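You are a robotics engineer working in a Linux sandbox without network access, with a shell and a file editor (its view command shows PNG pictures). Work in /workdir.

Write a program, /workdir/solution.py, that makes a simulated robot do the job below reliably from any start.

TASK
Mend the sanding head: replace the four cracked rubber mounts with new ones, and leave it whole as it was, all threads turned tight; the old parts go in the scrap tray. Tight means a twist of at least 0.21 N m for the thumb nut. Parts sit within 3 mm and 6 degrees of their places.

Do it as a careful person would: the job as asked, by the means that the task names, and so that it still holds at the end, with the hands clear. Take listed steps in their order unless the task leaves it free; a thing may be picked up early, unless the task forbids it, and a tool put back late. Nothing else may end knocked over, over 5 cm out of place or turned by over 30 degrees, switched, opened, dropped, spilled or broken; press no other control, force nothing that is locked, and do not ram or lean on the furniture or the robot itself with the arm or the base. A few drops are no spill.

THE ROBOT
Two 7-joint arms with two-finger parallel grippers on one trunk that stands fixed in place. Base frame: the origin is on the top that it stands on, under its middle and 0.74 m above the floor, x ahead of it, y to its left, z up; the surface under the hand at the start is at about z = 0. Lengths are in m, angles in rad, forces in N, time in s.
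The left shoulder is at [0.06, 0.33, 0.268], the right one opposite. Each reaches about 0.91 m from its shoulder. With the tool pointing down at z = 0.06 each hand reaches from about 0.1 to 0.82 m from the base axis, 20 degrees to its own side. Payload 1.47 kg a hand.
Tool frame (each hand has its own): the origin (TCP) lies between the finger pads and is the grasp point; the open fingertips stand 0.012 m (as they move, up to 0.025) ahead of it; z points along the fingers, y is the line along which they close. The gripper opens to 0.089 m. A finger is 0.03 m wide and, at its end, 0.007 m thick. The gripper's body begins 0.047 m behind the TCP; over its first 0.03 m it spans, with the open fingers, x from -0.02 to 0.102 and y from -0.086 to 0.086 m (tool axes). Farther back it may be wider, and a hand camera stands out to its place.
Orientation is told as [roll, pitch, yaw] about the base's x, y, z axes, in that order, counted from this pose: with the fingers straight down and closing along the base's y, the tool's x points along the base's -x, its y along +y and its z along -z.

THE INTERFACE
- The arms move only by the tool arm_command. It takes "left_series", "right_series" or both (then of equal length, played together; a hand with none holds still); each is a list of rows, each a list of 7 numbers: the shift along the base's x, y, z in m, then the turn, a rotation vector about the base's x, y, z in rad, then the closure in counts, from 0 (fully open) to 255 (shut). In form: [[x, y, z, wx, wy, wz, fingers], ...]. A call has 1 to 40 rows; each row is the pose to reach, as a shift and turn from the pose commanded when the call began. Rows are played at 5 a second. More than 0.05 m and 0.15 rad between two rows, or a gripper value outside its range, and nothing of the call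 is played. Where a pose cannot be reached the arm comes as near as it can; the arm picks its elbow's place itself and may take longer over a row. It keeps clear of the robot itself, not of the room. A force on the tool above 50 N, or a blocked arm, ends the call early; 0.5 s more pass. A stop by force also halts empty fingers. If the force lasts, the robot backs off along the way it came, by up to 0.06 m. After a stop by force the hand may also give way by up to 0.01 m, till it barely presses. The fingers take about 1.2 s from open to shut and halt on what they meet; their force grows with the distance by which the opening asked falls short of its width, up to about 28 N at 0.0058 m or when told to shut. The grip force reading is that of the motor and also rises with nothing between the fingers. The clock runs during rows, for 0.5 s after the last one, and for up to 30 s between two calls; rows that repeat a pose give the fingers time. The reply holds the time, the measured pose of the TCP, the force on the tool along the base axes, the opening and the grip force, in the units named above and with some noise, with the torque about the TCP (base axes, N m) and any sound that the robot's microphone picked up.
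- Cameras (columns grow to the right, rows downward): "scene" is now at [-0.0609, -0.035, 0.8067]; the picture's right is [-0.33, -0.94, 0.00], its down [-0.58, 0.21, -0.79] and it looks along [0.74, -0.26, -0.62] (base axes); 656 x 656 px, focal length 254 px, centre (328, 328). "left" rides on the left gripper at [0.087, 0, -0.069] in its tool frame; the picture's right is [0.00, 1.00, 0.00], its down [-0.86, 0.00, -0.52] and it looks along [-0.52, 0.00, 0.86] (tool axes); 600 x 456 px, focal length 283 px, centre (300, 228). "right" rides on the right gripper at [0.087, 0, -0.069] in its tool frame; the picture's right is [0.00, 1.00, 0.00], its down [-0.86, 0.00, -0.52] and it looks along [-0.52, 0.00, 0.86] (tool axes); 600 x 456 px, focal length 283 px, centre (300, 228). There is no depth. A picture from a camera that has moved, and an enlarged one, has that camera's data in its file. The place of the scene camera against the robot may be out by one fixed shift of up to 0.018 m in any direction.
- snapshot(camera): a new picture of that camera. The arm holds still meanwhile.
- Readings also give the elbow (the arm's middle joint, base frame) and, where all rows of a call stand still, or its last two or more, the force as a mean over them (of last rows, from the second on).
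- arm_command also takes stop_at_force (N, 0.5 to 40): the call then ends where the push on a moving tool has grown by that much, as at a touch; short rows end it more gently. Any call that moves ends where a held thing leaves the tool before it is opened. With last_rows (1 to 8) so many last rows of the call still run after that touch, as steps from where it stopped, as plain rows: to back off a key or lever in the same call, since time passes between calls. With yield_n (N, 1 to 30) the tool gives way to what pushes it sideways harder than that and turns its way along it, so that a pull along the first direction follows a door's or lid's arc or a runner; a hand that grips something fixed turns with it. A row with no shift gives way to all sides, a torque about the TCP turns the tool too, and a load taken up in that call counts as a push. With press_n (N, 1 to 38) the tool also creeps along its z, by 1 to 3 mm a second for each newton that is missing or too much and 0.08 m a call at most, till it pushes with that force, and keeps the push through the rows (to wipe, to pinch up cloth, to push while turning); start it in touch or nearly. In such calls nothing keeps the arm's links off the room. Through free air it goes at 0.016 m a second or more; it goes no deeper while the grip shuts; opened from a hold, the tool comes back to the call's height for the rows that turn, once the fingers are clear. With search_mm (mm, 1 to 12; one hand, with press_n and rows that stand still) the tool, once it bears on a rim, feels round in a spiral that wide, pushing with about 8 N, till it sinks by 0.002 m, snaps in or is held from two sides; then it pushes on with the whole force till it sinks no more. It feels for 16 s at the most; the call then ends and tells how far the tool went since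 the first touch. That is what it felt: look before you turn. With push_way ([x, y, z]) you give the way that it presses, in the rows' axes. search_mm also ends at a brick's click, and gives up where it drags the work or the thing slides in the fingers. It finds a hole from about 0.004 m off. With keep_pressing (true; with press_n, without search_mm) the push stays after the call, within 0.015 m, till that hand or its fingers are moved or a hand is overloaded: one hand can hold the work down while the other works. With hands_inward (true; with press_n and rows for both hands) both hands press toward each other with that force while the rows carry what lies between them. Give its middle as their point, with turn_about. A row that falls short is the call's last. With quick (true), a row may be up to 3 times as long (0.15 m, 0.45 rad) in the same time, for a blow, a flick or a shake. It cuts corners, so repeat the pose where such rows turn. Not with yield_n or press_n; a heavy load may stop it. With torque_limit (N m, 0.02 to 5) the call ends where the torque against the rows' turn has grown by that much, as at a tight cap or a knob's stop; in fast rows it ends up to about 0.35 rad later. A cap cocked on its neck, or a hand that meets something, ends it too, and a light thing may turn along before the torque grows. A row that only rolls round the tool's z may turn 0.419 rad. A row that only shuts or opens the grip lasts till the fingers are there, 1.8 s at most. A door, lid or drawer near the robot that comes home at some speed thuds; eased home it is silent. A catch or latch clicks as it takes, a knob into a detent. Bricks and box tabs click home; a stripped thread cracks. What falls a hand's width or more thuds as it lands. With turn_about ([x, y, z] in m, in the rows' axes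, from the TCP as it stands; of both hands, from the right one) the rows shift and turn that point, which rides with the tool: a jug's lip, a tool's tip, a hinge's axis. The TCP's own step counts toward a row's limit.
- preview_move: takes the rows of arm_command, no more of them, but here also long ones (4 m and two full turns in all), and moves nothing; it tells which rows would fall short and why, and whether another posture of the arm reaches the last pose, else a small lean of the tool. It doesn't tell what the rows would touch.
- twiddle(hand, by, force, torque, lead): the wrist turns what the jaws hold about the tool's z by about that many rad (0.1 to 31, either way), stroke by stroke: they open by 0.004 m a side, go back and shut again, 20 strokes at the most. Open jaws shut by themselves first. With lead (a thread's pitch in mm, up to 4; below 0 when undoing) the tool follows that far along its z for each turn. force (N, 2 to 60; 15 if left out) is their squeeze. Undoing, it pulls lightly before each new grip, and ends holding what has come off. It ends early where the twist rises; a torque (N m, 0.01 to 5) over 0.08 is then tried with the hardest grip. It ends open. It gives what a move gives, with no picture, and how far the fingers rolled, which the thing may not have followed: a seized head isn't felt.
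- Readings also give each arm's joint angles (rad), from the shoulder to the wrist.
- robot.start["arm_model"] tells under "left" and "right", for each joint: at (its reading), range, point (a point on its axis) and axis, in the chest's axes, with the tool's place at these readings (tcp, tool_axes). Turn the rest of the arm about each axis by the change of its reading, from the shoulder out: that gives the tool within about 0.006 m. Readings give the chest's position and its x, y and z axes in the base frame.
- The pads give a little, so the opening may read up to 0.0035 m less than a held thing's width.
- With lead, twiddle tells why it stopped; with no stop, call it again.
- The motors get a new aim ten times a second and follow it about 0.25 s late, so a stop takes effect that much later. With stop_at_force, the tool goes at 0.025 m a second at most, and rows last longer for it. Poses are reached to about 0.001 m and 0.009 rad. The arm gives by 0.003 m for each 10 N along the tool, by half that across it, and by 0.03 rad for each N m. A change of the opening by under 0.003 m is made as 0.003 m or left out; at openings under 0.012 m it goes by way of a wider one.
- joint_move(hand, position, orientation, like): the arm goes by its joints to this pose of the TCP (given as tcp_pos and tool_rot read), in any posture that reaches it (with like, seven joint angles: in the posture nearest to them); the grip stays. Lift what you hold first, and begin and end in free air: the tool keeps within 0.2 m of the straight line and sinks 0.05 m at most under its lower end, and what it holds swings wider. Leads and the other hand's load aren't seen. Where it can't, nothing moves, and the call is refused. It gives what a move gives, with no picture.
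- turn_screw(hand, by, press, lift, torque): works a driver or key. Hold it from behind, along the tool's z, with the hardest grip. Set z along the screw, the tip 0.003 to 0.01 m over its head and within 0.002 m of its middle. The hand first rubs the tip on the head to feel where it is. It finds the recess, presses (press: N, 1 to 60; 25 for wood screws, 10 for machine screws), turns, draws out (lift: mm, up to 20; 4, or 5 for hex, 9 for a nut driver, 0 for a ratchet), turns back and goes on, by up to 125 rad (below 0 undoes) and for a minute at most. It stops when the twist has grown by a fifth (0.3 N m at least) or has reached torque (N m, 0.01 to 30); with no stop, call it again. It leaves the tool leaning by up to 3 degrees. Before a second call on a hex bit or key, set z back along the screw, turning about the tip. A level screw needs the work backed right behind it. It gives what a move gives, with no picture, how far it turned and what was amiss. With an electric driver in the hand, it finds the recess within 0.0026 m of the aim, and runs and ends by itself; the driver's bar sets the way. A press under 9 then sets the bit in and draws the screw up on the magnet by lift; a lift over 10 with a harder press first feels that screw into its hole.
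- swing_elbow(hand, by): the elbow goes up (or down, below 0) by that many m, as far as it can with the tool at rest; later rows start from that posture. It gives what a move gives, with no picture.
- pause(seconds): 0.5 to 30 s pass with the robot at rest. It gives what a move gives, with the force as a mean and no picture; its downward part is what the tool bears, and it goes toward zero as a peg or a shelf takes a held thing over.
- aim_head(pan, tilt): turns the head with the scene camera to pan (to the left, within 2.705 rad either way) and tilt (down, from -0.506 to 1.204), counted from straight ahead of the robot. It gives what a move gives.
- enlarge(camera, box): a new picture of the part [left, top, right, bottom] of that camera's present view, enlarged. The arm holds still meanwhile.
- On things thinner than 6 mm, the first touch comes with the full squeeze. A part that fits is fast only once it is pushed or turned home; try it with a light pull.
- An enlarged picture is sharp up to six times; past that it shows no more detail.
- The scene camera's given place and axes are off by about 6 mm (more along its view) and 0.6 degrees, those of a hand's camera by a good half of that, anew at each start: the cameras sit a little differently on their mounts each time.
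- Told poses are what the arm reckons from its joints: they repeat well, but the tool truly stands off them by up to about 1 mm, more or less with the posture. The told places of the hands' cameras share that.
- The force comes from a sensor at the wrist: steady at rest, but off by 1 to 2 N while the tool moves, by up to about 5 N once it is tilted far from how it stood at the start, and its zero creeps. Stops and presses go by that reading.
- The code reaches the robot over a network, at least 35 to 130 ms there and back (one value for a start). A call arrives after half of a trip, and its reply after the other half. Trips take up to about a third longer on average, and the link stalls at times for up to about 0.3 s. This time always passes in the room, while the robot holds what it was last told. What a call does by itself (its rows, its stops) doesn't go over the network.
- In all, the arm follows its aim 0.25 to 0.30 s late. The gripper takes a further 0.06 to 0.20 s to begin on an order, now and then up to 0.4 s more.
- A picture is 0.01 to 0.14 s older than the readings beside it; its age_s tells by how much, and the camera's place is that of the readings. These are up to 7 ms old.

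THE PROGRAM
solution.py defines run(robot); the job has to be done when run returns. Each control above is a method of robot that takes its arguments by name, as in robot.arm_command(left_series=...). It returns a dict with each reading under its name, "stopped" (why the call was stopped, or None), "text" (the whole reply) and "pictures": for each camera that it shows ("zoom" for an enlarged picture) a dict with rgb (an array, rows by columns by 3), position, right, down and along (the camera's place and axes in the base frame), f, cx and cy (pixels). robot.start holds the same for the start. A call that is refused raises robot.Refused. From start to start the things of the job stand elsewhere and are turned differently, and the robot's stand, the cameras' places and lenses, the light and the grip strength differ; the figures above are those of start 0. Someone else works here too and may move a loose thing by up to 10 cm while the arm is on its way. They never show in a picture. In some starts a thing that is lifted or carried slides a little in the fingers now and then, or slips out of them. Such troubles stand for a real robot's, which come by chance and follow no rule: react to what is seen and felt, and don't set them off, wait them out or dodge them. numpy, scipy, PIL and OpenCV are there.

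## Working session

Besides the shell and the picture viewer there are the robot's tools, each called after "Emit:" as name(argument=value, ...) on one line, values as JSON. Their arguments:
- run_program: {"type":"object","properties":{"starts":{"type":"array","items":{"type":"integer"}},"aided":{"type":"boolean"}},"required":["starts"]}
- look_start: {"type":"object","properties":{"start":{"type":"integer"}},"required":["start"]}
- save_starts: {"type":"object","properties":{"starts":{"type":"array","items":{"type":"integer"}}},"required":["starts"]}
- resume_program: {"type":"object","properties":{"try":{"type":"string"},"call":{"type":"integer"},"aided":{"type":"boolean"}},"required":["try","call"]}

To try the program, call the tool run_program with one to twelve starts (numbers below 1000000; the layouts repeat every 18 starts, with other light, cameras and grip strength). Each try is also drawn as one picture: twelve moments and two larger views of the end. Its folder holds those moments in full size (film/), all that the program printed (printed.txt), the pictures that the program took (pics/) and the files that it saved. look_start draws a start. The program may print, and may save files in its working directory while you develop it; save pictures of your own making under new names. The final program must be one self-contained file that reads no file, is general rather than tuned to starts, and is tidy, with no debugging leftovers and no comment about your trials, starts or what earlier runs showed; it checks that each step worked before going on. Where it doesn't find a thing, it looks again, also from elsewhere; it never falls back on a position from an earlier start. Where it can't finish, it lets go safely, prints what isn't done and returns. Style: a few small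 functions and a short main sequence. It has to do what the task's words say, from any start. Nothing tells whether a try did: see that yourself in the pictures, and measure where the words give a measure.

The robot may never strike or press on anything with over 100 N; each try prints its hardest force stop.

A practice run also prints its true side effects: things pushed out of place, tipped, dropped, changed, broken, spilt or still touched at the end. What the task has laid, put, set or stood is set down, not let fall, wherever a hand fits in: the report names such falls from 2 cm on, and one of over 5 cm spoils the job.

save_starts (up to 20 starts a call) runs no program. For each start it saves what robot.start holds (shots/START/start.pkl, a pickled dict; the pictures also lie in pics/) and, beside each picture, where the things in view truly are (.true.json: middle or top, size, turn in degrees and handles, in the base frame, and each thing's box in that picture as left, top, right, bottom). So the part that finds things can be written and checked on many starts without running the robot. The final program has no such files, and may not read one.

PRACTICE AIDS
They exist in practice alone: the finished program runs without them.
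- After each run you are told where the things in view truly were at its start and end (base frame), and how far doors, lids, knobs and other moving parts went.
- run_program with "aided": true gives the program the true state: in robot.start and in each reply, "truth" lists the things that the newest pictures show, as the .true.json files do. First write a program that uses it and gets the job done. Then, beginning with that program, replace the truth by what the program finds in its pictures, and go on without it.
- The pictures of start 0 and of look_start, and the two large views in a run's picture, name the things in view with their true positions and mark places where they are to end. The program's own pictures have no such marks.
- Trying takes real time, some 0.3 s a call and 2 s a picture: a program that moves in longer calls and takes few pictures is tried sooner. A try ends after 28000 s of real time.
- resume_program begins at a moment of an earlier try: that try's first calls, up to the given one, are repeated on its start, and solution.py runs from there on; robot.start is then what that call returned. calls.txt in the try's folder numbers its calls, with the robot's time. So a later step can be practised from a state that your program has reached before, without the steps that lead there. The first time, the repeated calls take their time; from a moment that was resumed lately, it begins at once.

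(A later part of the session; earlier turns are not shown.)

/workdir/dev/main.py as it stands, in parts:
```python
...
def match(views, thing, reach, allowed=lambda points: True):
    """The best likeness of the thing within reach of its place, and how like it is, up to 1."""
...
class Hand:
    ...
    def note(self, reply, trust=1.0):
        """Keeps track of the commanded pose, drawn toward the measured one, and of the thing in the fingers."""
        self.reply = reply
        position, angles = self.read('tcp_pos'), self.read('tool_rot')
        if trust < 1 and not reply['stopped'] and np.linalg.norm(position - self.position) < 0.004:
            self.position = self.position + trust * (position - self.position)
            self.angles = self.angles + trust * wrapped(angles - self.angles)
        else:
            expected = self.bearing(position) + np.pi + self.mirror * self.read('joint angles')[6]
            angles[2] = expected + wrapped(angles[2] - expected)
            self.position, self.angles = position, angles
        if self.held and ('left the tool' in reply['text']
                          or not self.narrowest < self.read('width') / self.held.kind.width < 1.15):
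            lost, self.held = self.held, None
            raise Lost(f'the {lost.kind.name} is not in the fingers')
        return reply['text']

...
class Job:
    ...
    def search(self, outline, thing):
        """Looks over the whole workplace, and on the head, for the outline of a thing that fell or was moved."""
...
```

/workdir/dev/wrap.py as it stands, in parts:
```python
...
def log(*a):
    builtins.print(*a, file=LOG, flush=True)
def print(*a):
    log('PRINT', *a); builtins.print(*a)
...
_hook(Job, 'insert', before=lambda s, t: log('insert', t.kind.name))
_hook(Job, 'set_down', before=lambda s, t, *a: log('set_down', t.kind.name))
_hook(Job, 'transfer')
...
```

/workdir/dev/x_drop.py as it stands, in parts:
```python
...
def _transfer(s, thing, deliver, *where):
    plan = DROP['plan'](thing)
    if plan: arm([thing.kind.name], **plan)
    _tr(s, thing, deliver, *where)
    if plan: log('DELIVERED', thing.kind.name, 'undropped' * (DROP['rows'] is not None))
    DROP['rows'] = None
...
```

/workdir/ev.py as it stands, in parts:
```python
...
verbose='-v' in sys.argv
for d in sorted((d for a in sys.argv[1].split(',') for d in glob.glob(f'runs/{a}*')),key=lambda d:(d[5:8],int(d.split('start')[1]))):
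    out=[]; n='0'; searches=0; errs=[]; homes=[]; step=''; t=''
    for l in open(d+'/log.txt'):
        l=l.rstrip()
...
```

Emit:
run_program(starts=[0,1,3,4,8,15], aided=true)

```text
start 0: the program ran to its end; ended at 448 s after 306 calls; force stops 0; side effects: orbit pad on the floor; picture: runs/022_start0/film.png
truly, at the start (base frame, m): new rubber mount middle [0.39, -0.343, 0.028], turned -35.0 degrees; new rubber mount middle [0.416, -0.307, 0.028], turned -35.0 degrees; new rubber mount middle [0.442, -0.27, 0.028], turned -35.0 degrees; new rubber mount middle [0.469, -0.233, 0.028], turned -35.0 degrees; pad plate middle [0.506, -0.414, 0.109], turned -45.0 degrees; sanding pad middle [0.506, -0.414, 0.124], turned -45.0 degrees; cracked rubber mount middle [0.449, -0.383, 0.092], turned -45.0 degrees; cracked rubber mount middle [0.474, -0.357, 0.092], turned -45.0 degrees; cracked rubber mount middle [0.537, -0.47, 0.092], turned -45.0 degrees; scrap tray top [0.667, -0.493, 0.004], turned 127.0 degrees; spares block middle [0.413, -0.277, 0.008], turned -35.0 degrees; leaflet middle [0.743, -0.223, 0.133], turned -38.0 degrees; scrap tray middle [0.667, -0.493, 0.015], turned 127.0 degrees
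truly, at the end (base frame, m): new rubber mount middle [0.39, -0.343, 0.028], turned -35.0 degrees; new rubber mount middle [0.416, -0.307, 0.028], turned -35.0 degrees; new rubber mount middle [0.442, -0.27, 0.028], turned -35.0 degrees; new rubber mount middle [0.469, -0.233, 0.028], turned -35.0 degrees; pad plate middle [0.506, -0.414, 0.109], turned -45.0 degrees; thumb nut middle [0.506, -0.414, 0.126], turned -45.0 degrees; sanding pad middle [-0.672, -1.096, -0.723], turned 50.0 degrees; cracked rubber mount middle [0.449, -0.383, 0.092], turned -45.0 degrees; cracked rubber mount middle [0.474, -0.357, 0.092], turned -45.0 degrees; cracked rubber mount middle [0.537, -0.47, 0.092], turned -45.0 degrees; cracked rubber mount middle [0.562, -0.445, 0.092], turned -45.0 degrees; scrap tray top [0.667, -0.493, 0.004], turned 127.0 degrees; spares block middle [0.413, -0.277, 0.008], turned -35.0 degrees; scrap tray middle [0.667, -0.493, 0.015], turned 127.0 degrees; walnut panel middle [0.696, -0.682, 0.047], turned -45.0 degrees; walnut panel middle [0.732, -0.647, 0.047], turned -45.0 degrees
Stopped: the pad was not found. Not done: take apart,  nothing,  nothing,  nothing

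start 1: the program ran to its end; ended at 108 s after 85 calls; force stops 0; side effects: orbit pad on the floor; picture: runs/022_start1/film.png
truly, at the start (base frame, m): new rubber mount middle [0.467, 0.289, 0.028], turned 52.0 degrees; new rubber mount middle [0.432, 0.317, 0.028], turned 52.0 degrees; new rubber mount middle [0.396, 0.345, 0.028], turned 52.0 degrees; new rubber mount middle [0.361, 0.372, 0.028], turned 52.0 degrees; pad plate middle [0.484, 0.435, 0.109], turned 45.0 degrees; sanding pad middle [0.484, 0.435, 0.124], turned 45.0 degrees; cracked rubber mount middle [0.453, 0.378, 0.092], turned 45.0 degrees; cracked rubber mount middle [0.428, 0.404, 0.092], turned 45.0 degrees; cracked rubber mount middle [0.515, 0.492, 0.092], turned 45.0 degrees; scrap tray top [0.656, 0.525, 0.004], turned 38.0 degrees; leaflet middle [0.371, 0.578, 0.133], turned 46.0 degrees; leaflet middle [-0.006, 0.459, 0.811], turned 45.0 degrees
truly, at the end (base frame, m): new rubber mount middle [0.467, 0.289, 0.028], turned 52.0 degrees; new rubber mount middle [0.432, 0.317, 0.028], turned 52.0 degrees; new rubber mount middle [0.396, 0.345, 0.028], turned 52.0 degrees; new rubber mount middle [0.361, 0.372, 0.028], turned 52.0 degrees; pad plate middle [0.484, 0.435, 0.109], turned 45.0 degrees; thumb nut middle [0.484, 0.435, 0.126], turned 45.0 degrees; sanding pad middle [0.724, 0.331, -0.723], turned 140.0 degrees; cracked rubber mount middle [0.453, 0.378, 0.092], turned 45.0 degrees; cracked rubber mount middle [0.428, 0.404, 0.092], turned 45.0 degrees; cracked rubber mount middle [0.541, 0.466, 0.092], turned 45.0 degrees; cracked rubber mount middle [0.515, 0.492, 0.092], turned 45.0 degrees; scrap tray top [0.656, 0.525, 0.004],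 turned 38.0 degrees; spares block middle [0.401, 0.315, 0.008], turned 52.0 degrees; leaflet middle [0.371, 0.578, 0.133], turned 46.0 degrees; scrap tray middle [0.656, 0.525, 0.015], turned 38.0 degrees; walnut panel middle [0.753, 0.626, 0.047], turned 45.0 degrees
Stopped: the pad was not found. Not done: take apart,  nothing,  nothing,  nothing

start 3: the program ran to its end; ended at 278 s after 192 calls; force stops 0; side effects: orbit pad on the floor; picture: runs/022_start3/film.png
truly, at the start (base frame, m): new rubber mount middle [0.46, 0.228, 0.028], turned 34.0 degrees; new rubber mount middle [0.435, 0.265, 0.028], turned 34.0 degrees; new rubber mount middle [0.409, 0.303, 0.028], turned 34.0 degrees; new rubber mount middle [0.384, 0.34, 0.028], turned 34.0 degrees; pad plate middle [0.484, 0.435, 0.109], turned 45.0 degrees; sanding pad middle [0.484, 0.435, 0.124], turned 45.0 degrees; cracked rubber mount middle [0.453, 0.378, 0.092], turned 45.0 degrees; cracked rubber mount middle [0.428, 0.404, 0.092], turned 45.0 degrees; scrap tray top [0.6, 0.567, 0.004], turned 54.0 degrees; leaflet middle [0.301, 0.653, 0.133], turned 38.0 degrees; spares block middle [0.405, 0.273, 0.008], turned 34.0 degrees; leaflet middle [-0.006, 0.459, 0.811], turned 45.0 degrees
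truly, at the end (base frame, m): new rubber mount middle [0.46, 0.228, 0.028], turned 34.0 degrees; new rubber mount middle [0.435, 0.265, 0.028], turned 34.0 degrees; new rubber mount middle [0.409, 0.303, 0.028], turned 34.0 degrees; new rubber mount middle [0.384, 0.34, 0.028], turned 34.0 degrees; pad plate middle [0.484, 0.435, 0.109], turned 45.0 degrees; thumb nut middle [0.484, 0.435, 0.126], turned 45.0 degrees; cracked rubber mount middle [0.453, 0.378, 0.092], turned 45.0 degrees; cracked rubber mount middle [0.428, 0.404, 0.092], turned 45.0 degrees; cracked rubber mount middle [0.541, 0.466, 0.092], turned 45.0 degrees; cracked rubber mount middle [0.515, 0.492, 0.092], turned 45.0 degrees; scrap tray top [0.6, 0.567, 0.004], turned 54.0 degrees; scrap tray middle [0.6, 0.567, 0.015], turned 54.0 degrees; spares block middle [0.405, 0.273, 0.008], turned 34.0 degrees; leaflet middle [0.301, 0.653, 0.133], turned 38.0 degrees; walnut panel middle [0.753, 0.626, 0.047], turned 45.0 degrees; walnut panel middle [0.718, 0.661, 0.047], turned 45.0 degrees
Stopped: the pad was not found. Not done: take apart,  nothing,  nothing,  nothing

start 4: the program ran to its end; ended at 942 s after 556 calls; force stops 0; side effects: none; picture: runs/022_start4/film.png
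truly, at the start (base frame, m): new rubber mount middle [0.307, -0.389, 0.028], turned -47.0 degrees; new rubber mount middle [0.339, -0.359, 0.028], turned -47.0 degrees; new rubber mount middle [0.372, -0.328, 0.028], turned -47.0 degrees; pad plate middle [0.506, -0.414, 0.109], turned -45.0 degrees; sanding pad middle [0.506, -0.414, 0.124], turned -45.0 degrees; scrap tray top [0.61, -0.56, 0.004], turned -40.0 degrees; leaflet middle [0.757, -0.207, 0.133], turned -49.0 degrees; spares block middle [0.309, -0.359, 0.008], turned -47.0 degrees; scrap tray middle [0.61, -0.56, 0.015], turned -40.0 degrees
truly, at the end (base frame, m): new rubber mount middle [0.274, -0.42, 0.028], turned -47.0 degrees; new rubber mount middle [0.307, -0.389, 0.028], turned -47.0 degrees; new rubber mount middle [0.339, -0.359, 0.028], turned -47.0 degrees; new rubber mount middle [0.372, -0.328, 0.028], turned -47.0 degrees; pad plate middle [0.506, -0.414, 0.109], turned -45.0 degrees; sanding pad middle [0.506, -0.414, 0.124], turned -45.0 degrees; cracked rubber mount middle [0.449, -0.383, 0.092], turned -45.0 degrees; scrap tray top [0.61, -0.56, 0.004], turned -40.0 degrees; spares block middle [0.309, -0.359, 0.008], turned -47.0 degrees; scrap tray middle [0.61, -0.56, 0.015], turned -40.0 degrees; leaflet middle [0.757, -0.207, 0.133], turned -49.0 degrees; walnut panel middle [0.732, -0.647, 0.047], turned -45.0 degrees; walnut panel middle [0.767, -0.612, 0.047], turned -45.0 degrees; walnut panel middle [0.696, -0.682, 0.047], turned -45.0 degrees; walnut panel middle [0.803, -0.576, 0.047], turned -45.0 degrees; panel rack middle [0.75, -0.629, 0.012], turned -45.0 degrees

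start 8: the program ran to its end; ended at 196 s after 123 calls; force stops 0; side effects: none; picture: runs/022_start8/film.png
truly, at the start (base frame, m): new rubber mount middle [0.378, -0.437, 0.028], turned -36.0 degrees; new rubber mount middle [0.404, -0.401, 0.028], turned -36.0 degrees; new rubber mount middle [0.431, -0.364, 0.028], turned -36.0 degrees; new rubber mount middle [0.457, -0.328, 0.028], turned -36.0 degrees; pad plate middle [0.541, -0.449, 0.109], turned -45.0 degrees; sanding pad middle [0.541, -0.449, 0.124], turned -45.0 degrees; cracked rubber mount middle [0.484, -0.418, 0.092], turned -45.0 degrees; cracked rubber mount middle [0.572, -0.506, 0.092], turned -45.0 degrees; scrap tray top [0.46, -0.563, 0.004], turned -124.0 degrees; spares block middle [0.401, -0.371, 0.008], turned -36.0 degrees; scrap tray middle [0.46, -0.563, 0.015], turned -124.0 degrees; leaflet middle [0.699, -0.292, 0.133], turned -48.0 degrees
truly, at the end (base frame, m): new rubber mount middle [0.378, -0.437, 0.028], turned -36.0 degrees; new rubber mount middle [0.404, -0.401, 0.028], turned -36.0 degrees; new rubber mount middle [0.431, -0.364, 0.028], turned -36.0 degrees; new rubber mount middle [0.457, -0.328, 0.028], turned -36.0 degrees; pad plate middle [0.541, -0.449, 0.109], turned -45.0 degrees; thick washer middle [0.541, -0.449, 0.117], turned -45.0 degrees; thumb nut middle [0.541, -0.449, 0.126], turned -45.0 degrees; sanding pad middle [0.398, -0.134, 0.017], turned 165.0 degrees; cracked rubber mount middle [0.484, -0.418, 0.092], turned -45.0 degrees; cracked rubber mount middle [0.51, -0.392, 0.092], turned -45.0 degrees; scrap tray top [0.46, -0.563, 0.004], turned -124.0 degrees; spares block middle [0.401, -0.371, 0.008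], turned -36.0 degrees; leaflet middle [0.699, -0.292, 0.133], turned -48.0 degrees; scrap tray middle [0.46, -0.563, 0.015], turned -124.0 degrees
Stopped: the arm is blocked or out of reach. Not done: take apart,  nothing,  nothing,  nothing

start 15: the program ran to its end; ended at 98 s after 79 calls; force stops 0; side effects: none; picture: runs/022_start15/film.png
truly, at the start (base frame, m): new rubber mount middle [0.541, 0.259, 0.028], turned 67.0 degrees; new rubber mount middle [0.5, 0.276, 0.028], turned 67.0 degrees; new rubber mount middle [0.458, 0.294, 0.028], turned 67.0 degrees; new rubber mount middle [0.417, 0.311, 0.028], turned 67.0 degrees; pad plate middle [0.484, 0.435, 0.109], turned 45.0 degrees; sanding pad middle [0.484, 0.435, 0.124], turned 45.0 degrees; cracked rubber mount middle [0.453, 0.378, 0.092], turned 45.0 degrees; cracked rubber mount middle [0.428, 0.404, 0.092], turned 45.0 degrees; cracked rubber mount middle [0.515, 0.491, 0.092], turned 45.0 degrees; scrap tray top [0.667, 0.485, 0.004], turned -42.0 degrees; leaflet middle [0.369, 0.593, 0.133], turned 41.0 degrees; spares block middle [0.471, 0.266, 0.008], turned 67.0 degrees; scrap tray middle [0.667, 0.485, 0.015], turned -42.0 degrees
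truly, at the end (base frame, m): new rubber mount middle [0.541, 0.259, 0.028], turned 67.0 degrees; new rubber mount middle [0.5, 0.276, 0.028], turned 67.0 degrees; new rubber mount middle [0.458, 0.294, 0.028], turned 67.0 degrees; new rubber mount middle [0.417, 0.311, 0.028], turned 67.0 degrees; pad plate middle [0.484, 0.435, 0.109], turned 45.0 degrees; thumb nut middle [0.484, 0.435, 0.126], turned 45.0 degrees; sanding pad middle [0.363, 0.23, 0.021], turned 24.0 degrees; scrap tray top [0.667, 0.485, 0.004], turned -42.0 degrees; spares block middle [0.471, 0.266, 0.008], turned 67.0 degrees; leaflet middle [0.369, 0.593, 0.133], turned 41.0 degrees
Stopped: the arm is blocked or out of reach. Not done: take apart,  nothing,  nothing,  nothing
```

```bash
cd /workdir; cat > dr.py <<'P'
"""dr.py prefix: drop and recovery events"""
import sys,re,glob
for d in sorted((d for a in sys.argv[1].split(',') for d in glob.glob(f'runs/{a}*')),key=lambda d:(d[5:8],int(d.split('start')[1]))):
    print('==',d[5:]); n='0'; want=None; p=''
    key={'pad':'sanding p','plate':'pad plate','nut':'thumb nut','washer':'thick was','old':'cracked r','new':'new rubbe'}
    for l in open(d+'/log.txt'):
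        l=l.rstrip(); m=re.match(r'  (\d+) ',l)
        if m:
            n=m.group(1); mm=re.search(r'p=(\[[^\]]*\])',l); p=mm.group(1) if mm else p
            if re.search('blocked|stopped by|fell short|overload',l): print('    ',n,l[l.find('w='):][:30],re.findall(r"\['.*",l)[0][:140] if "['" in l else '')
            continue
        if l.startswith('      T'):
            if want:
                hit=[x.strip() for x in l[7:].split(';') if want in x]
                if hit and cnt<int(sys.argv[2] if len(sys.argv)>2 else 2): print('      ',n,hit[0]); cnt+=1
            continue
        w=l.split() or ['']
        if w[0]=='DROP': want=key.get(w[1],key.get(w[2])); cnt=0; print(' ',n,l,p); continue
        if w[0] in('pick','insert','set_down','release','home','spares','head','grip') or (w[0]=='spot' and not want): continue
        if w[0]=='RAISE' and 'not in the fingers' in l: continue
        if w[0]=='DELIVERED': want=None
        print('    ',n,l[:130])
P
python3 dr.py 022
```

```text
== 022_start0
     38 park pad [ 0.005 -0.145] 180 r 0.40
  46 DROP pad row 0 of 4 [ 0.4074 -0.5204  0.1905]
       47 sanding p [0.408, -0.52, 0.017] y-45.0 t0
     48 SEARCH pad
     68 spot pad score 0.91 share 1.00 err [-0.7 -0.9] yaw -0.2 tilt 0 moved 2.3
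     68 FOUND pad [ 0.4073 -0.5209  0.034 ] err [-0.7 -0.9] yaw -0.2 tilt 0
     78 spot pad score 0.92 share 1.00 err [-0.3 -0.6] yaw -0.1 tilt 0 moved 0.5
     81 spot pad score 0.91 share 1.00 err [-0.4 -0.7] yaw -0.2 tilt 0 moved 0.1
       89 sanding p [0.408, -0.519, 0.028] y-45.0 t0
     96 DELIVERED pad
     107 RAISE Lost the pad is not held by its middle in check_grip
     108 SEARCH pad
     128 FOUND pad [ 0.3329 -0.4659  0.034 ] err [-0.1 -0.9] yaw -0.4 tilt 0
  151 DROP pad row 0 of 1 [ 0.5059 -0.4146  0.1905]
       152 sanding p [0.506, -0.414, 0.125] y-45.0 t0
     153 SEARCH pad
     173 spot pad score 0.86 share 0.19 err [-1.4  1.3] yaw -0.1 tilt 0 moved 2.2
     173 FOUND pad [ 0.5046 -0.4127  0.148 ] err [-1.4  1.3] yaw -0.1 tilt 0
       178 sanding p [0.505, -0.414, 0.125] y-45.0 t0
     182 spot pad score 0.88 share 0.97 err [ 0.2 -0.9] yaw 0.1 tilt 0 moved 2.2
     185 spot pad score 0.90 share 0.96 err [ 0.4 -0.8] yaw 0.2 tilt 0 moved 0.2
     207 DELIVERED pad
     207 park pad [ 0.005 -0.145] 180 r 0.40
  216 DROP pad row 3 of 4 [ 0.4062 -0.5202  0.1898]
       217 sanding p [0.407, -0.514, 0.017] y-46.0 t15
     218 SEARCH pad
     238 spot pad score 0.83 share 0.31 err [-0.3  0.1] yaw 0.3 tilt 15 moved 7.3
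     238 FOUND pad [ 0.4067 -0.5139  0.034 ] err [-0.3  0.1] yaw 0.3 tilt 15
       243 sanding p [0.407, -0.514, 0.017] y-46.0 t14
     248 spot pad score 0.90 share 0.14 err [2.8 1. ] yaw 0.3 tilt 15 moved 3.3
     251 spot pad score 0.91 share 0.14 err [2.4 1.4] yaw -0.1 tilt 15 moved 0.6
     266 DELIVERED pad
  279 DROP pad row 2 of 5 [ 0.4093 -0.5178  0.1902]
       280 sanding p [-0.348, -0.947, -0.547] y122.0 t7
       281 sanding p [-0.672, -1.096, -0.723] y50.0 t180
     281 SEARCH pad
     301 NOSPOT pad score 0.16 share 0.43 err [1173.1  685.4] yaw -5.4 tilt 180 moved 0.0
     304 NOSPOT pad score 0.24 share 0.43 err [1189.6  681.2] yaw -5.4 tilt 180 moved 0.0
     304 RAISE Unfinished the pad was not found in search
     304 PRINT Stopped: the pad was not found. Not done: take apart,  nothing,  nothing,  nothing
     306 END calls 306 real 268
== 022_start1
     47 park pad [ 0.005 -0.16 ] 180 r 0.54
  55 DROP pad row 2 of 3 [0.4845 0.4353 0.1905]
       56 sanding p [0.908, 0.251, -0.44] y8.0 t138
       57 sanding p [0.728, 0.329, -0.714] y138.0 t11
     57 SEARCH pad
     80 NOSPOT pad score 0.23 share 0.84 err [-247.8  103.9] yaw -5.0 tilt 15 moved 0.0
     83 NOSPOT pad score 0.14 share 0.84 err [-231.2  108.1] yaw -5.0 tilt 15 moved 0.0
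     83 RAISE Unfinished the pad was not found in search
     83 PRINT Stopped: the pad was not found. Not done: take apart,  nothing,  nothing,  nothing
     85 END calls 85 real 63
== 022_start3
     49 park pad [ 0.005 -0.145] 180 r 0.53
  58 DROP pad row 3 of 4 [0.5904 0.3355 0.1894]
       59 sanding p [0.591, 0.336, 0.017] y46.0 t0
     60 SEARCH pad
     82 spot pad score 0.89 share 1.00 err [-0.7 -0.8] yaw -0.3 tilt 0 moved 2.1
     82 FOUND pad [0.5903 0.3352 0.034 ] err [-0.7 -0.8] yaw -0.3 tilt 0
       87 sanding p [0.591, 0.336, 0.017] y46.0 t1
     92 spot pad score 0.92 share 0.86 err [-1.1 -0.7] yaw -0.4 tilt 0 moved 0.4
     95 spot pad score 0.92 share 0.92 err [-1.1 -0.8] yaw -0.3 tilt 0 moved 0.1
     110 DELIVERED pad
     119 RAISE Lost the pad is not where it was seen in pick
     120 SEARCH pad
     142 FOUND pad [0.6382 0.3264 0.034 ] err [-2.8  1.4] yaw -4.9 tilt 15
  163 DROP pad row 4 of 5 [0.638  0.3266 0.0425]
       164 sanding p [0.365, 0.827, -0.636] y-30.0 t124
       165 sanding p [0.315, 0.851, -0.723] y69.0 t180
     165 SEARCH pad
     187 NOSPOT pad score 0.18 share 0.44 err [ 161.3 -416.8] yaw -30.5 tilt 180 moved 0.0
     190 NOSPOT pad score 0.22 share 0.44 err [ 169.5 -400.2] yaw -25.5 tilt 180 moved 0.0
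     190 RAISE Unfinished the pad was not found in search
     190 PRINT Stopped: the pad was not found. Not done: take apart,  nothing,  nothing,  nothing
     192 END calls 192 real 162
== 022_start4
     38 park pad [ 0.005 -0.145] 180 r 0.40
  45 DROP pad row 0 of 5 [ 0.5046 -0.4136  0.1899]
       46 sanding p [0.506, -0.414, 0.125] y-45.0 t0
     47 SEARCH pad
     67 spot pad score 0.93 share 0.45 err [ 0.7 -2.3] yaw -0.3 tilt 0 moved 2.4
     67 FOUND pad [ 0.5067 -0.4163  0.148 ] err [ 0.7 -2.3] yaw -0.3 tilt 0
     76 spot pad score 0.89 share 0.97 err [-0.2 -0.2] yaw -0.2 tilt 0 moved 2.2
     79 spot pad score 0.93 share 0.97 err [-0.4 -0.4] yaw -0.3 tilt 0 moved 0.2
       87 sanding p [0.506, -0.414, 0.138] y-45.0 t0
     94 DELIVERED pad
  108 DROP pad row 0 of 1 [ 0.5053 -0.4149  0.1891]
       109 sanding p [0.507, -0.415, 0.131] y-45.0 t0
     110 SEARCH pad
     130 spot pad score 0.87 share 0.89 err [ 0.1 -0.1] yaw 0.1 tilt 0 moved 1.7
     130 FOUND pad [ 0.5071 -0.4151  0.148 ] err [ 0.1 -0.1] yaw 0.1 tilt 0
       134 sanding p [0.507, -0.415, 0.131] y-45.0 t1
     139 spot pad score 0.92 share 1.00 err [-0.3 -0.2] yaw 0.0 tilt 0 moved 0.4
     142 spot pad score 0.92 share 1.00 err [-0.3 -0.2] yaw 0.1 tilt 0 moved 0.0
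     164 DELIVERED pad
     164 park pad [ 0.005 -0.145] 180 r 0.40
  172 DROP pad row 0 of 5 [ 0.5052 -0.4147  0.1897]
       173 sanding p [0.379, -0.472, 0.017] y-54.0 t180
     174 SEARCH pad
     194 spot pad score 0.64 share 0.14 err [ 2.5 -1.6] yaw 0.2 tilt 180 moved 7.9
     194 FOUND pad [ 0.3815 -0.4736  0.034 ] err [ 2.5 -1.6] yaw 0.2 tilt 180
       201 sanding p [0.38, -0.472, 0.017] y-54.0 t180
     204 NOSPOT pad score 0.00 share 0.14 err [ 1.5 -1.6] yaw 0.2 tilt 180 moved 0.0
     204 park pad [-0.37  0.11] 179 r 0.37
     204 FETCH pad [ 0.3815 -0.4736  0.0327]
     219 fetched width 0.0491
     223 NOSPOT pad score 0.00 share 0.14 err [ 2.7 -0.8] yaw -0.7 tilt 180 moved 0.0
     226 spot pad score 0.75 share 0.69 err [ 4.1 -0.4] yaw -0.3 tilt 180 moved 1.6
     226 TIP pad [ 0.3231 -0.0744  0.034 ] 2.351504507228602 ((0.0135, 0.087), (0.075, 0.015500000000000002), np.float64(0.0))
     239 TIP pad [ 0.3231 -0.0744  0.034 ] 2.351504507228602 ((0.087, 0.020500000000000004), (0.0115, 0.065))
     255 spot pad score 0.97 share 1.00 err [-0.4 -0.1] yaw -0.4 tilt 0 moved 0.6
     270 DELIVERED pad
  284 DROP pad row 0 of 1 [ 0.5057 -0.4144  0.1899]
       285 sanding p [0.506, -0.414, 0.125] y135.0 t0
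     286 SEARCH pad
     306 spot pad score 0.87 share 0.42 err [ 3.6 -0.8] yaw -0.4 tilt 0 moved 3.9
     306 FOUND pad [ 0.5096 -0.4148  0.148 ] err [ 3.6 -0.8] yaw -0.4 tilt 0
     315 spot pad score 0.92 share 0.98 err [ 0.1 -0.1] yaw -0.2 tilt 0 moved 3.6
     318 spot pad score 0.90 share 0.98 err [0.1 0.1] yaw -0.1 tilt 0 moved 0.2
       326 sanding p [0.506, -0.414, 0.137] y135.0 t0
     340 DELIVERED pad
     340 park pad [ 0.005 -0.145] 180 r 0.40
  348 DROP pad row 1 of 5 [ 0.5053 -0.414   0.1899]
       349 sanding p [0.433, -0.504, 0.017] y133.0 t180
     350 SEARCH pad
     370 spot pad score 0.62 share 0.19 err [-1.7  2.3] yaw 0.7 tilt 180 moved 8.9
     370 FOUND pad [ 0.4313 -0.5017  0.034 ] err [-1.7  2.3] yaw 0.7 tilt 180
       375 sanding p [0.433, -0.504, 0.017] y134.0 t180
     380 NOSPOT pad score 0.01 share 0.19 no truth moved 0.0
     380 park pad [-0.37  0.11] 179 r 0.37
     380 FETCH pad [ 0.4313 -0.5017  0.0323]
     395 fetched width 0.0491
     399 NOSPOT pad score 0.00 share 0.19 no truth moved 0.0
     402 spot pad score 0.89 share 0.72 no truth moved 2.7
     402 TIP pad [ 0.3216 -0.0721  0.034 ] 2.3477342624532294 ((0.0135, 0.087), (0.075, 0.015500000000000002), np.float64(0.0))
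     415 TIP pad [ 0.3216 -0.0721  0.034 ] 2.3477342624532294 ((0.087, 0.020500000000000004), (0.0115, 0.065))
     431 spot pad score 0.94 share 1.00 err [-1.1 -0.2] yaw 0.4 tilt 0 moved 0.8
     446 DELIVERED pad
  458 DROP pad row 1 of 5 [ 0.4069 -0.5208  0.044 ]
       459 sanding p [0.408, -0.522, 0.017] y-44.0 t0
     460 SEARCH pad
     480 spot pad score 0.91 share 1.00 err [0.8 0.4] yaw -0.3 tilt 0 moved 1.6
     480 FOUND pad [ 0.4088 -0.5216  0.034 ] err [0.8 0.4] yaw -0.3 tilt 0
       485 sanding p [0.408, -0.522, 0.016] y-44.0 t0
     490 spot pad score 0.89 share 1.00 err [-0.7  0.1] yaw -0.2 tilt 0 moved 1.5
     493 spot pad score 0.95 share 1.00 err [-0.7  0. ] yaw -0.2 tilt 0 moved 0.1
     498 RAISE Lost the pad is not where it was seen in pick
     499 SEARCH pad
     519 spot pad score 0.92 share 1.00 err [-1.4 -0.5] yaw -0.3 tilt 0 moved 3.4
     519 FOUND pad [ 0.4236 -0.5845  0.034 ] err [-1.4 -0.5] yaw -0.3 tilt 0
     529 spot pad score 0.88 share 1.00 err [ 0.3 -0.1] yaw -0.4 tilt 0 moved 1.8
     532 spot pad score 0.94 share 0.99 err [ 0.  -0.3] yaw -0.4 tilt 0 moved 0.4
     554 DELIVERED pad
     556 END calls 556 real 579
== 022_start8
     35 park pad [ 0.17  -0.085] 90 r 0.62
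  43 DROP pad row 0 of 4 [ 0.6011 -0.6293  0.1901]
       44 sanding p [0.632, -0.661, 0.028] y-135.0 t90
       45 sanding p [0.636, -0.664, 0.03] y-135.0 t98
     45 SEARCH pad
     68 NOSPOT pad score 0.48 share 0.28 err [-14.9   3.4] yaw -0.2 tilt 90 moved 18.1
     71 spot pad score 0.51 share 0.36 err [-15.1   2.7] yaw -0.3 tilt 90 moved 10.0
     71 FOUND pad [ 0.6179 -0.6583  0.034 ] err [-15.1   2.7] yaw -0.3 tilt 90
     81 NOSPOT pad score 0.00 share 0.36 err [-15.1   2.7] yaw -0.3 tilt 90 moved 0.0
     81 park pad [-0.445  0.065] 157 r 0.32
     81 FETCH pad [ 0.6179 -0.6583  0.056 ]
     95 fetched width 0.0228
     99 spot pad score 0.52 share 0.15 err [ 2.3 -8.1] yaw 0.1 tilt 90 moved 3.9
     99 TIP pad [ 0.2683 -0.0891  0.034 ] 1.9569887119835652 ((0.029, 0.087), (0.075, 0.0), np.float64(1.5707963267948966))
     111 TIP pad [ 0.2683 -0.0891  0.034 ] 1.9569887119835652 ((0.087, 0.020500000000000004), (0.0115, 0.065))
     118 SEARCH pad
     121 RAISE Unfinished the arm is blocked or out of reach in search
     121 PRINT Stopped: the arm is blocked or out of reach. Not done: take apart,  nothing,  nothing,  nothing
     123 END calls 123 real 117
== 022_start15
     49 park pad [-0.355 -0.115] 180 r 0.34
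  55 DROP pad row 3 of 4 [0.4847 0.4351 0.1391]
       56 sanding p [0.484, 0.435, 0.125] y46.0 t0
       63 sanding p [0.484, 0.434, 0.125] y45.0 t0
     69 RAISE Unfinished the arm is blocked or out of reach in set_down
     69 PRINT Stopped: the arm is blocked or out of reach. Not done: take apart,  nothing,  nothing,  nothing
     69 park pad [-0.355 -0.115] 180 r 0.34
     71 RAISE Unfinished the arm is blocked or out of reach in set_down
     79 END calls 79 real 59
```

```bash
cd /workdir; awk '$1>=55 && $1<=79 || $1 ~ /[A-Za-z]/' runs/022_start15/log.txt | sed -n '/^  55 /,$p' | cut -c1-260; echo; sed -n '/^  95 /,$p' runs/022_start8/log.txt | cut -c1-300
```

```text
  55 arm_com t=68.7 p=[0.4847 0.4351 0.1391] r=[ 0.     0.    -2.353] F=[ 0.  -0.2  0.5] w=0.058 q=[-2.02 -1.33  1.35  2.19  1.25  1.61 -0.3 ]  
DROP pad row 3 of 4
  56 arm_com t=70.7 p=[0.4844 0.435  0.1509] r=[ 0.     0.    -2.353] F=[-0.1 -0.1 -0.2] w=0.0664 q=[-2.02 -1.32  1.33  2.17  1.22  1.62 -0.3 ]  ['heard: pop']
      T sanding p [0.484, 0.435, 0.125] y46.0 t0
RAISE Lost the pad is not in the fingers in pick
  57 arm_com t=71.9 p=[0.4844 0.435  0.1509] r=[ 0.     0.    -2.353] F=[-0.1 -0.2  0. ] w=0.0844 q=[-2.02 -1.32  1.33  2.17  1.22  1.62 -0.3 ]  
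pick pad
  58 arm_com t=72.9 p=[0.4842 0.4347 0.19  ] r=[ 0.     0.002 -2.353] F=[-0.2  0.1 -0.1] w=0.0844 q=[-2.03 -1.28  1.25  2.12  1.16  1.68 -0.29]  
  59 arm_com t=73.8 p=[0.4842 0.4349 0.1897] r=[ 0.    0.   -2.36] F=[-0.3  0.   0. ] w=0.0844 q=[-2.03 -1.28  1.25  2.12  1.15  1.68 -0.3 ]  
  60 arm_com t=74.6 p=[0.4842 0.4348 0.1896] r=[ 0.     0.    -2.361] F=[-0.2  0.   0.1] w=0.0844 q=[-2.03 -1.28  1.25  2.12  1.15  1.68 -0.3 ]  
  61 arm_com t=75.4 p=[0.4844 0.4351 0.1757] r=[ 0.     0.    -2.361] F=[-0.1 -0.1  0. ] w=0.0844 q=[-2.02 -1.29  1.28  2.14  1.18  1.66 -0.3 ]  
  62 arm_com t=78.6 p=[0.4849 0.435  0.1386] r=[-0.002  0.    -2.361] F=[-0.2  0.1  0. ] w=0.0844 q=[-2.02 -1.33  1.35  2.18  1.25  1.6  -0.31] {'stop_at_force': 6} 
  63 arm_com t=80.8 p=[0.4849 0.4351 0.1388] r=[-0.002  0.    -2.356] F=[0.  0.2 0.3] w=0.0583 q=[-2.02 -1.32  1.35  2.18  1.24  1.6  -0.31]  
      T sanding p [0.484, 0.434, 0.125] y45.0 t0
  64 arm_com t=82.2 p=[0.4845 0.4351 0.1513] r=[ 0.     0.    -2.356] F=[-0.1  0.  -0.7] w=0.0583 q=[-2.02 -1.31  1.33  2.17  1.22  1.61 -0.3 ]  
      T sanding p [0.484, 0.435, 0.138] y45.0 t0
  65 arm_com t=83.2 p=[0.4848 0.4351 0.1899] r=[-0.002  0.    -2.358] F=[-0.1 -0.2 -0.7] w=0.0583 q=[-2.03 -1.28  1.25  2.12  1.15  1.68 -0.29]  
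      T sanding p [0.484, 0.434, 0.176] y45.0 t0
set_down pad
  66 arm_com t=84.8 p=[0.4284 0.324  0.19  ] r=[-0.002  0.002 -2.356] F=[ 0.3  0.  -0.4] w=0.0583 q=[-1.63 -1.42  1.12  2.34  1.14  1.78 -0.13]  
      T sanding p [0.428, 0.323, 0.177] y45.0 t0
  67 arm_com t=87.0 p=[0.3716 0.2134 0.1905] r=[ 0.     0.    -2.356] F=[ 0.1 -0.1 -0.5] w=0.0583 q=[-1.28 -1.57  1.04  2.44  1.15  1.91  0.14]  
      T sanding p [0.371, 0.213, 0.177] y45.0 t0
  68 arm_com t=88.6 p=[0.3711 0.212  0.1899] r=[-0.002  0.    -2.356] F=[-0.2  0.2 -0.6] w=0.0583 q=[-1.27 -1.58  1.04  2.44  1.15  1.91  0.14]  ["left hand out of reach, approached as far as the arm can: row 1 (row 1: the arm would meet the robot's body; shor
      T sanding p [0.371, 0.211, 0.176] y45.0 t0
  69 arm_com t=89.4 p=[0.3711 0.2119 0.19  ] r=[-0.002  0.    -2.356] F=[-0.1  0.1 -0.6] w=0.0583 q=[-1.27 -1.58  1.04  2.44  1.15  1.91  0.14]  ["left hand out of reach, approached as far as the arm can: row 1 (row 1: the arm would meet the robot's body; shor
RAISE Unfinished the arm is blocked or out of reach in set_down
PRINT Stopped: the arm is blocked or out of reach. Not done: take apart,  nothing,  nothing,  nothing
park pad [-0.355 -0.115] 180 r 0.34
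set_down pad
  70 arm_com t=90.3 p=[0.3711 0.212  0.1899] r=[ 0.     0.    -2.356] F=[-0.2  0.2 -0.5] w=0.0583 q=[-1.27 -1.58  1.04  2.44  1.15  1.91  0.14]  ["left hand out of reach, approached as far as the arm can: row 1 (row 1: the arm would meet the robot's body; shor
  71 arm_com t=91.1 p=[0.3711 0.212  0.1899] r=[ 0.     0.    -2.356] F=[-0.1  0.1 -0.8] w=0.0583 q=[-1.27 -1.58  1.04  2.44  1.15  1.91  0.14]  ["left hand out of reach, approached as far as the arm can: row 1 (row 1: the arm would meet the robot's body; shor
RAISE Unfinished the arm is blocked or out of reach in set_down
  72 arm_com t=92.1 p=[0.3712 0.2119 0.1876] r=[-0.002  0.    -2.356] F=[ 0.1  0.  -0.6] w=0.058 q=[-1.27 -1.58  1.04  2.44  1.16  1.91  0.14] {'stop_at_force': 4} ["left hand out of reach, approached as far as the arm can: row 2 (row 2: the arm would meet the
      T sanding p [0.371, 0.211, 0.174] y45.0 t0
  73 arm_com t=93.0 p=[0.3713 0.2119 0.1876] r=[-0.002  0.    -2.356] F=[-0.1 -0.1 -0.6] w=0.058 q=[-1.27 -1.58  1.04  2.44  1.16  1.91  0.14] {'stop_at_force': 4} ["left hand out of reach, approached as far as the arm can: row 1 (row 1: the arm would meet the
  74 arm_com t=93.8 p=[0.3712 0.2119 0.1876] r=[-0.002  0.    -2.356] F=[-0.1 -0.1 -0.6] w=0.058 q=[-1.27 -1.58  1.04  2.44  1.16  1.91  0.14] {'stop_at_force': 4} ["left hand out of reach, approached as far as the arm can: row 1 (row 1: the arm would meet the
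  75 arm_com t=94.6 p=[0.3712 0.2119 0.1876] r=[ 0.     0.    -2.356] F=[-0.1  0.  -0.5] w=0.058 q=[-1.27 -1.58  1.04  2.44  1.16  1.91  0.14] {'stop_at_force': 4} ["left hand out of reach, approached as far as the arm can: row 1 (row 1: the arm would meet the
release pad dz 48.6
  76 arm_com t=96.0 p=[0.3712 0.2119 0.1876] r=[ 0.     0.    -2.356] F=[-0.1  0.   0.1] w=0.0844 q=[-1.27 -1.58  1.04  2.44  1.16  1.91  0.14]  ['heard: thud']
      T sanding p [0.363, 0.23, 0.021] y24.0 t8
  77 arm_com t=97.0 p=[0.3709 0.212  0.2184] r=[ 0.     0.    -2.356] F=[-0.2 -0.1 -0.1] w=0.0844 q=[-1.3  -1.53  0.97  2.38  1.09  1.94  0.14]  
  78 arm_com t=97.8 p=[0.371  0.212  0.2302] r=[ 0.     0.    -2.358] F=[-0.2 -0.2  0. ] w=0.0844 q=[-1.31 -1.51  0.95  2.36  1.06  1.95  0.14]  
  79 snapshot
END calls 79 real 59

  95 arm_com t=147.2 p=[ 0.2721 -0.0886  0.0743] r=[ 0.    -0.002  1.95 ] F=[-0.3  0.  -0.2] w=0.0888 q=[ 0.93 -0.2  -0.08  2.76 -0.03  0.58  2.06]  
fetched width 0.0228
  96 arm_com t=148.6 p=[ 0.2715 -0.0881  0.1902] r=[-0.002  0.005  1.948] F=[-0.2  0.  -0.1] w=0.0888 q=[ 0.93 -0.47 -0.07  2.6  -0.04  1.01  2.08]  
  97 arm_com t=151.6 p=[ 0.219  -0.1086  0.19  ] r=[-0.002  0.005 -2.761] F=[-0.3  0.   0. ] w=0.0888 q=[ 1.26 -0.71 -0.29  2.74 -0.21  1.1   0.75]  
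  98 pause t=152.7 p=[ 0.2192 -0.1086  0.1899] r=[ 0.     0.003 -2.765] F=[-0.3 -0.1 -0.1] w=0.0888 q=[ 1.26 -0.7  -0.29  2.73 -0.21  1.1   0.76]  
  99 enlarge
spot pad score 0.52 share 0.15 err [ 2.3 -8.1] yaw 0.1 tilt 90 moved 3.9
TIP pad [ 0.2683 -0.0891  0.034 ] 1.9569887119835652 ((0.029, 0.087), (0.075, 0.0), np.float64(1.5707963267948966))
  100 arm_com t=155.8 p=[ 0.2403 -0.0188  0.2301] r=[0.003 0.003 1.96 ] F=[-0.3  0.1 -0.1] w=0.0888 q=[ 1.02 -0.37  0.03  2.4   0.01  1.11  2.22]  
  101 arm_com t=156.7 p=[ 0.2402 -0.0192  0.2298] r=[0.003 0.003 1.96 ] F=[-0.3  0.  -0.2] w=0.084 q=[ 1.02 -0.37  0.03  2.4   0.01  1.11  2.22]  
  102 arm_com t=158.9 p=[ 0.2398 -0.0189  0.2304] r=[-0.012  1.044  1.943] F=[-0.4 -0.6  0. ] w=0.084 q=[ 1.14  0.33  0.3   1.82 -0.55  1.97  2.71]  
  103 arm_com t=160.5 p=[ 0.2401 -0.0196  0.0734] r=[-0.01   1.049  1.944] F=[-0.6 -0.2 -0.2] w=0.084 q=[ 1.15  0.6   0.26  1.89 -0.58  1.68  2.9 ]  
  104 arm_com t=164.1 p=[ 0.2397 -0.0194  0.0289] r=[0.007 1.049 1.958] F=[-0.5 -0.5 -0.1] w=0.084 q=[ 1.16  0.71  0.24  1.87 -0.6   1.61  2.93] {'stop_at_force': 6} 
  105 arm_com t=165.9 p=[ 0.2397 -0.0193  0.0291] r=[0.009 1.051 1.96 ] F=[-0.5 -0.2  0.6] w=0.0228 q=[ 1.16  0.71  0.24  1.87 -0.6   1.61  2.93]  
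      T sanding p [0.262, -0.084, 0.029] y-68.0 t90
  106 arm_com t=168.7 p=[ 0.2397 -0.02    0.2295] r=[0.009 1.047 1.96 ] F=[-0.6 -0.5 -0.8] w=0.0228 q=[ 1.16  0.33  0.27  1.82 -0.55  1.97  2.7 ]  
      T sanding p [0.262, -0.084, 0.23] y-68.0 t90
  107 arm_com t=172.3 p=[ 0.2654 -0.0803  0.2308] r=[-0.003 -0.323 -2.951] F=[-0.4  0.6 -0.7] w=0.0228 q=[ 1.28 -0.31 -0.47  2.3   0.06  1.38  0.63]  ['right hand out of reach, approached as far as the arm can: row 15 (row 15: the arm would meet the other arm; short by 0.005 m and 0.14 rad)']
      T sanding p [0.279, -0.081, 0.164] y13.0 t90
  108 arm_com t=173.1 p=[ 0.2652 -0.0804  0.2308] r=[-0.003 -0.323 -2.951] F=[-0.4  0.4 -0.7] w=0.0228 q=[ 1.28 -0.31 -0.47  2.3   0.06  1.38  0.64]  ['right hand out of reach, approached as far as the arm can: row 1 (row 1: the arm would meet the other arm; short by 0.022 m and 0.105 rad)']
  109 arm_com t=174.1 p=[ 0.2651 -0.0804  0.2305] r=[-0.003 -0.323 -2.951] F=[-0.4  0.4 -0.7] w=0.0228 q=[ 1.28 -0.31 -0.47  2.3   0.06  1.38  0.64] {'stop_at_force': 3} ['right hand out of reach, approached as far as the arm can: row 2 (row 2: the arm would meet the other arm; short by 0.006 m and 
  110 arm_com t=175.9 p=[ 0.2651 -0.0804  0.2305] r=[-0.002 -0.327 -2.951] F=[-0.3  0.2  0. ] w=0.0888 q=[ 1.28 -0.31 -0.47  2.3   0.06  1.38  0.63]  
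      T sanding p [0.398, -0.134, 0.017] y165.0 t15
  111 arm_com t=176.7 p=[ 0.2652 -0.0804  0.2305] r=[-0.002 -0.327 -2.951] F=[-0.4  0.2  0. ] w=0.0888 q=[ 1.28 -0.31 -0.47  2.3   0.06  1.38  0.63]  ['right hand out of reach, approached as far as the arm can: row 1 (row 1: the arm would meet the other arm; short by 0.0 m and 0.105 rad)']
TIP pad [ 0.2683 -0.0891  0.034 ] 1.9569887119835652 ((0.087, 0.020500000000000004), (0.0115, 0.065))
  112 arm_com t=179.5 p=[ 0.264  -0.0782  0.2299] r=[-0.002  0.133  1.956] F=[-0.3 -0.1  0. ] w=0.0888 q=[ 0.94 -0.44  0.03  2.45 -0.11  1.21  2.19]  
  113 arm_com t=180.7 p=[ 0.264  -0.0782  0.2299] r=[-0.002  0.133  1.958] F=[-0.2  0.   0. ] w=0.0836 q=[ 0.94 -0.44  0.03  2.45 -0.11  1.21  2.18]  
  114 arm_com t=182.8 p=[ 0.2635 -0.0779  0.2303] r=[-0.018  1.14   1.939] F=[-0.5 -0.5 -0.1] w=0.0836 q=[ 1.02  0.23  0.35  2.01 -0.62  1.95  2.7 ]  
  115 arm_com t=183.6 p=[ 0.2638 -0.0793  0.1961] r=[-0.002  1.121  1.955] F=[-0.6 -0.5 -0.2] w=0.0836 q=[ 1.01  0.27  0.35  2.05 -0.61  1.86  2.74]  
  116 arm_com t=187.2 p=[ 0.2638 -0.0779  0.1529] r=[0.01  1.093 1.967] F=[-0.6 -0.3  0. ] w=0.0836 q=[ 1.    0.33  0.34  2.08 -0.62  1.76  2.79] {'stop_at_force': 6} 
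  117 arm_com t=189.2 p=[ 0.2638 -0.0787  0.152 ] r=[0.013 1.094 1.963] F=[-0.6 -0.3  0. ] w=0.0 q=[ 1.    0.34  0.34  2.08 -0.61  1.76  2.79]  
RAISE Lost the pad is not in the fingers in tip
  118 arm_com t=191.2 p=[ 0.2637 -0.0786  0.1519] r=[0.013 1.094 1.963] F=[-0.6 -0.5  0.2] w=0.0844 q=[ 1.    0.34  0.34  2.08 -0.61  1.76  2.79]  
SEARCH pad
  119 arm_com t=192.4 p=[ 0.2639 -0.0791  0.2301] r=[0.002 1.078 1.958] F=[-0.5 -0.5  0. ] w=0.0844 q=[ 1.    0.18  0.35  2.04 -0.6   1.9   2.67]  
  120 arm_com t=193.4 p=[ 0.264  -0.0791  0.2301] r=[0.002 1.081 1.957] F=[-0.6 -0.5 -0.1] w=0.0888 q=[ 1.    0.18  0.35  2.04 -0.6   1.9   2.67]  
  121 arm_com t=195.0 p=[ 0.3285 -0.2046  0.2398] r=[0.002 0.831 1.684] F=[-0.6 -0.3  0.2] w=0.0888 q=[ 0.75 -0.18  0.14  2.3  -0.54  1.65  2.48]  ['right hand out of reach, approached as far as the arm can: row 5 (row 5: the arm would meet the other arm; short by 0.027 m and 0.07 rad)']
RAISE Unfinished the arm is blocked or out of reach in search
PRINT Stopped: the arm is blocked or out of reach. Not done: take apart,  nothing,  nothing,  nothing
  122 arm_com t=195.8 p=[ 0.3284 -0.2046  0.2398] r=[0.002 0.833 1.684] F=[-0.5 -0.1  0.3] w=0.0888 q=[ 0.75 -0.18  0.14  2.3  -0.54  1.65  2.48]  ['right hand out of reach, approached as far as the arm can: row 1 (row 1: the arm would meet the other arm; short by 0.0 m and 0.14 rad)']
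  123 snapshot
END calls 123 real 117
```

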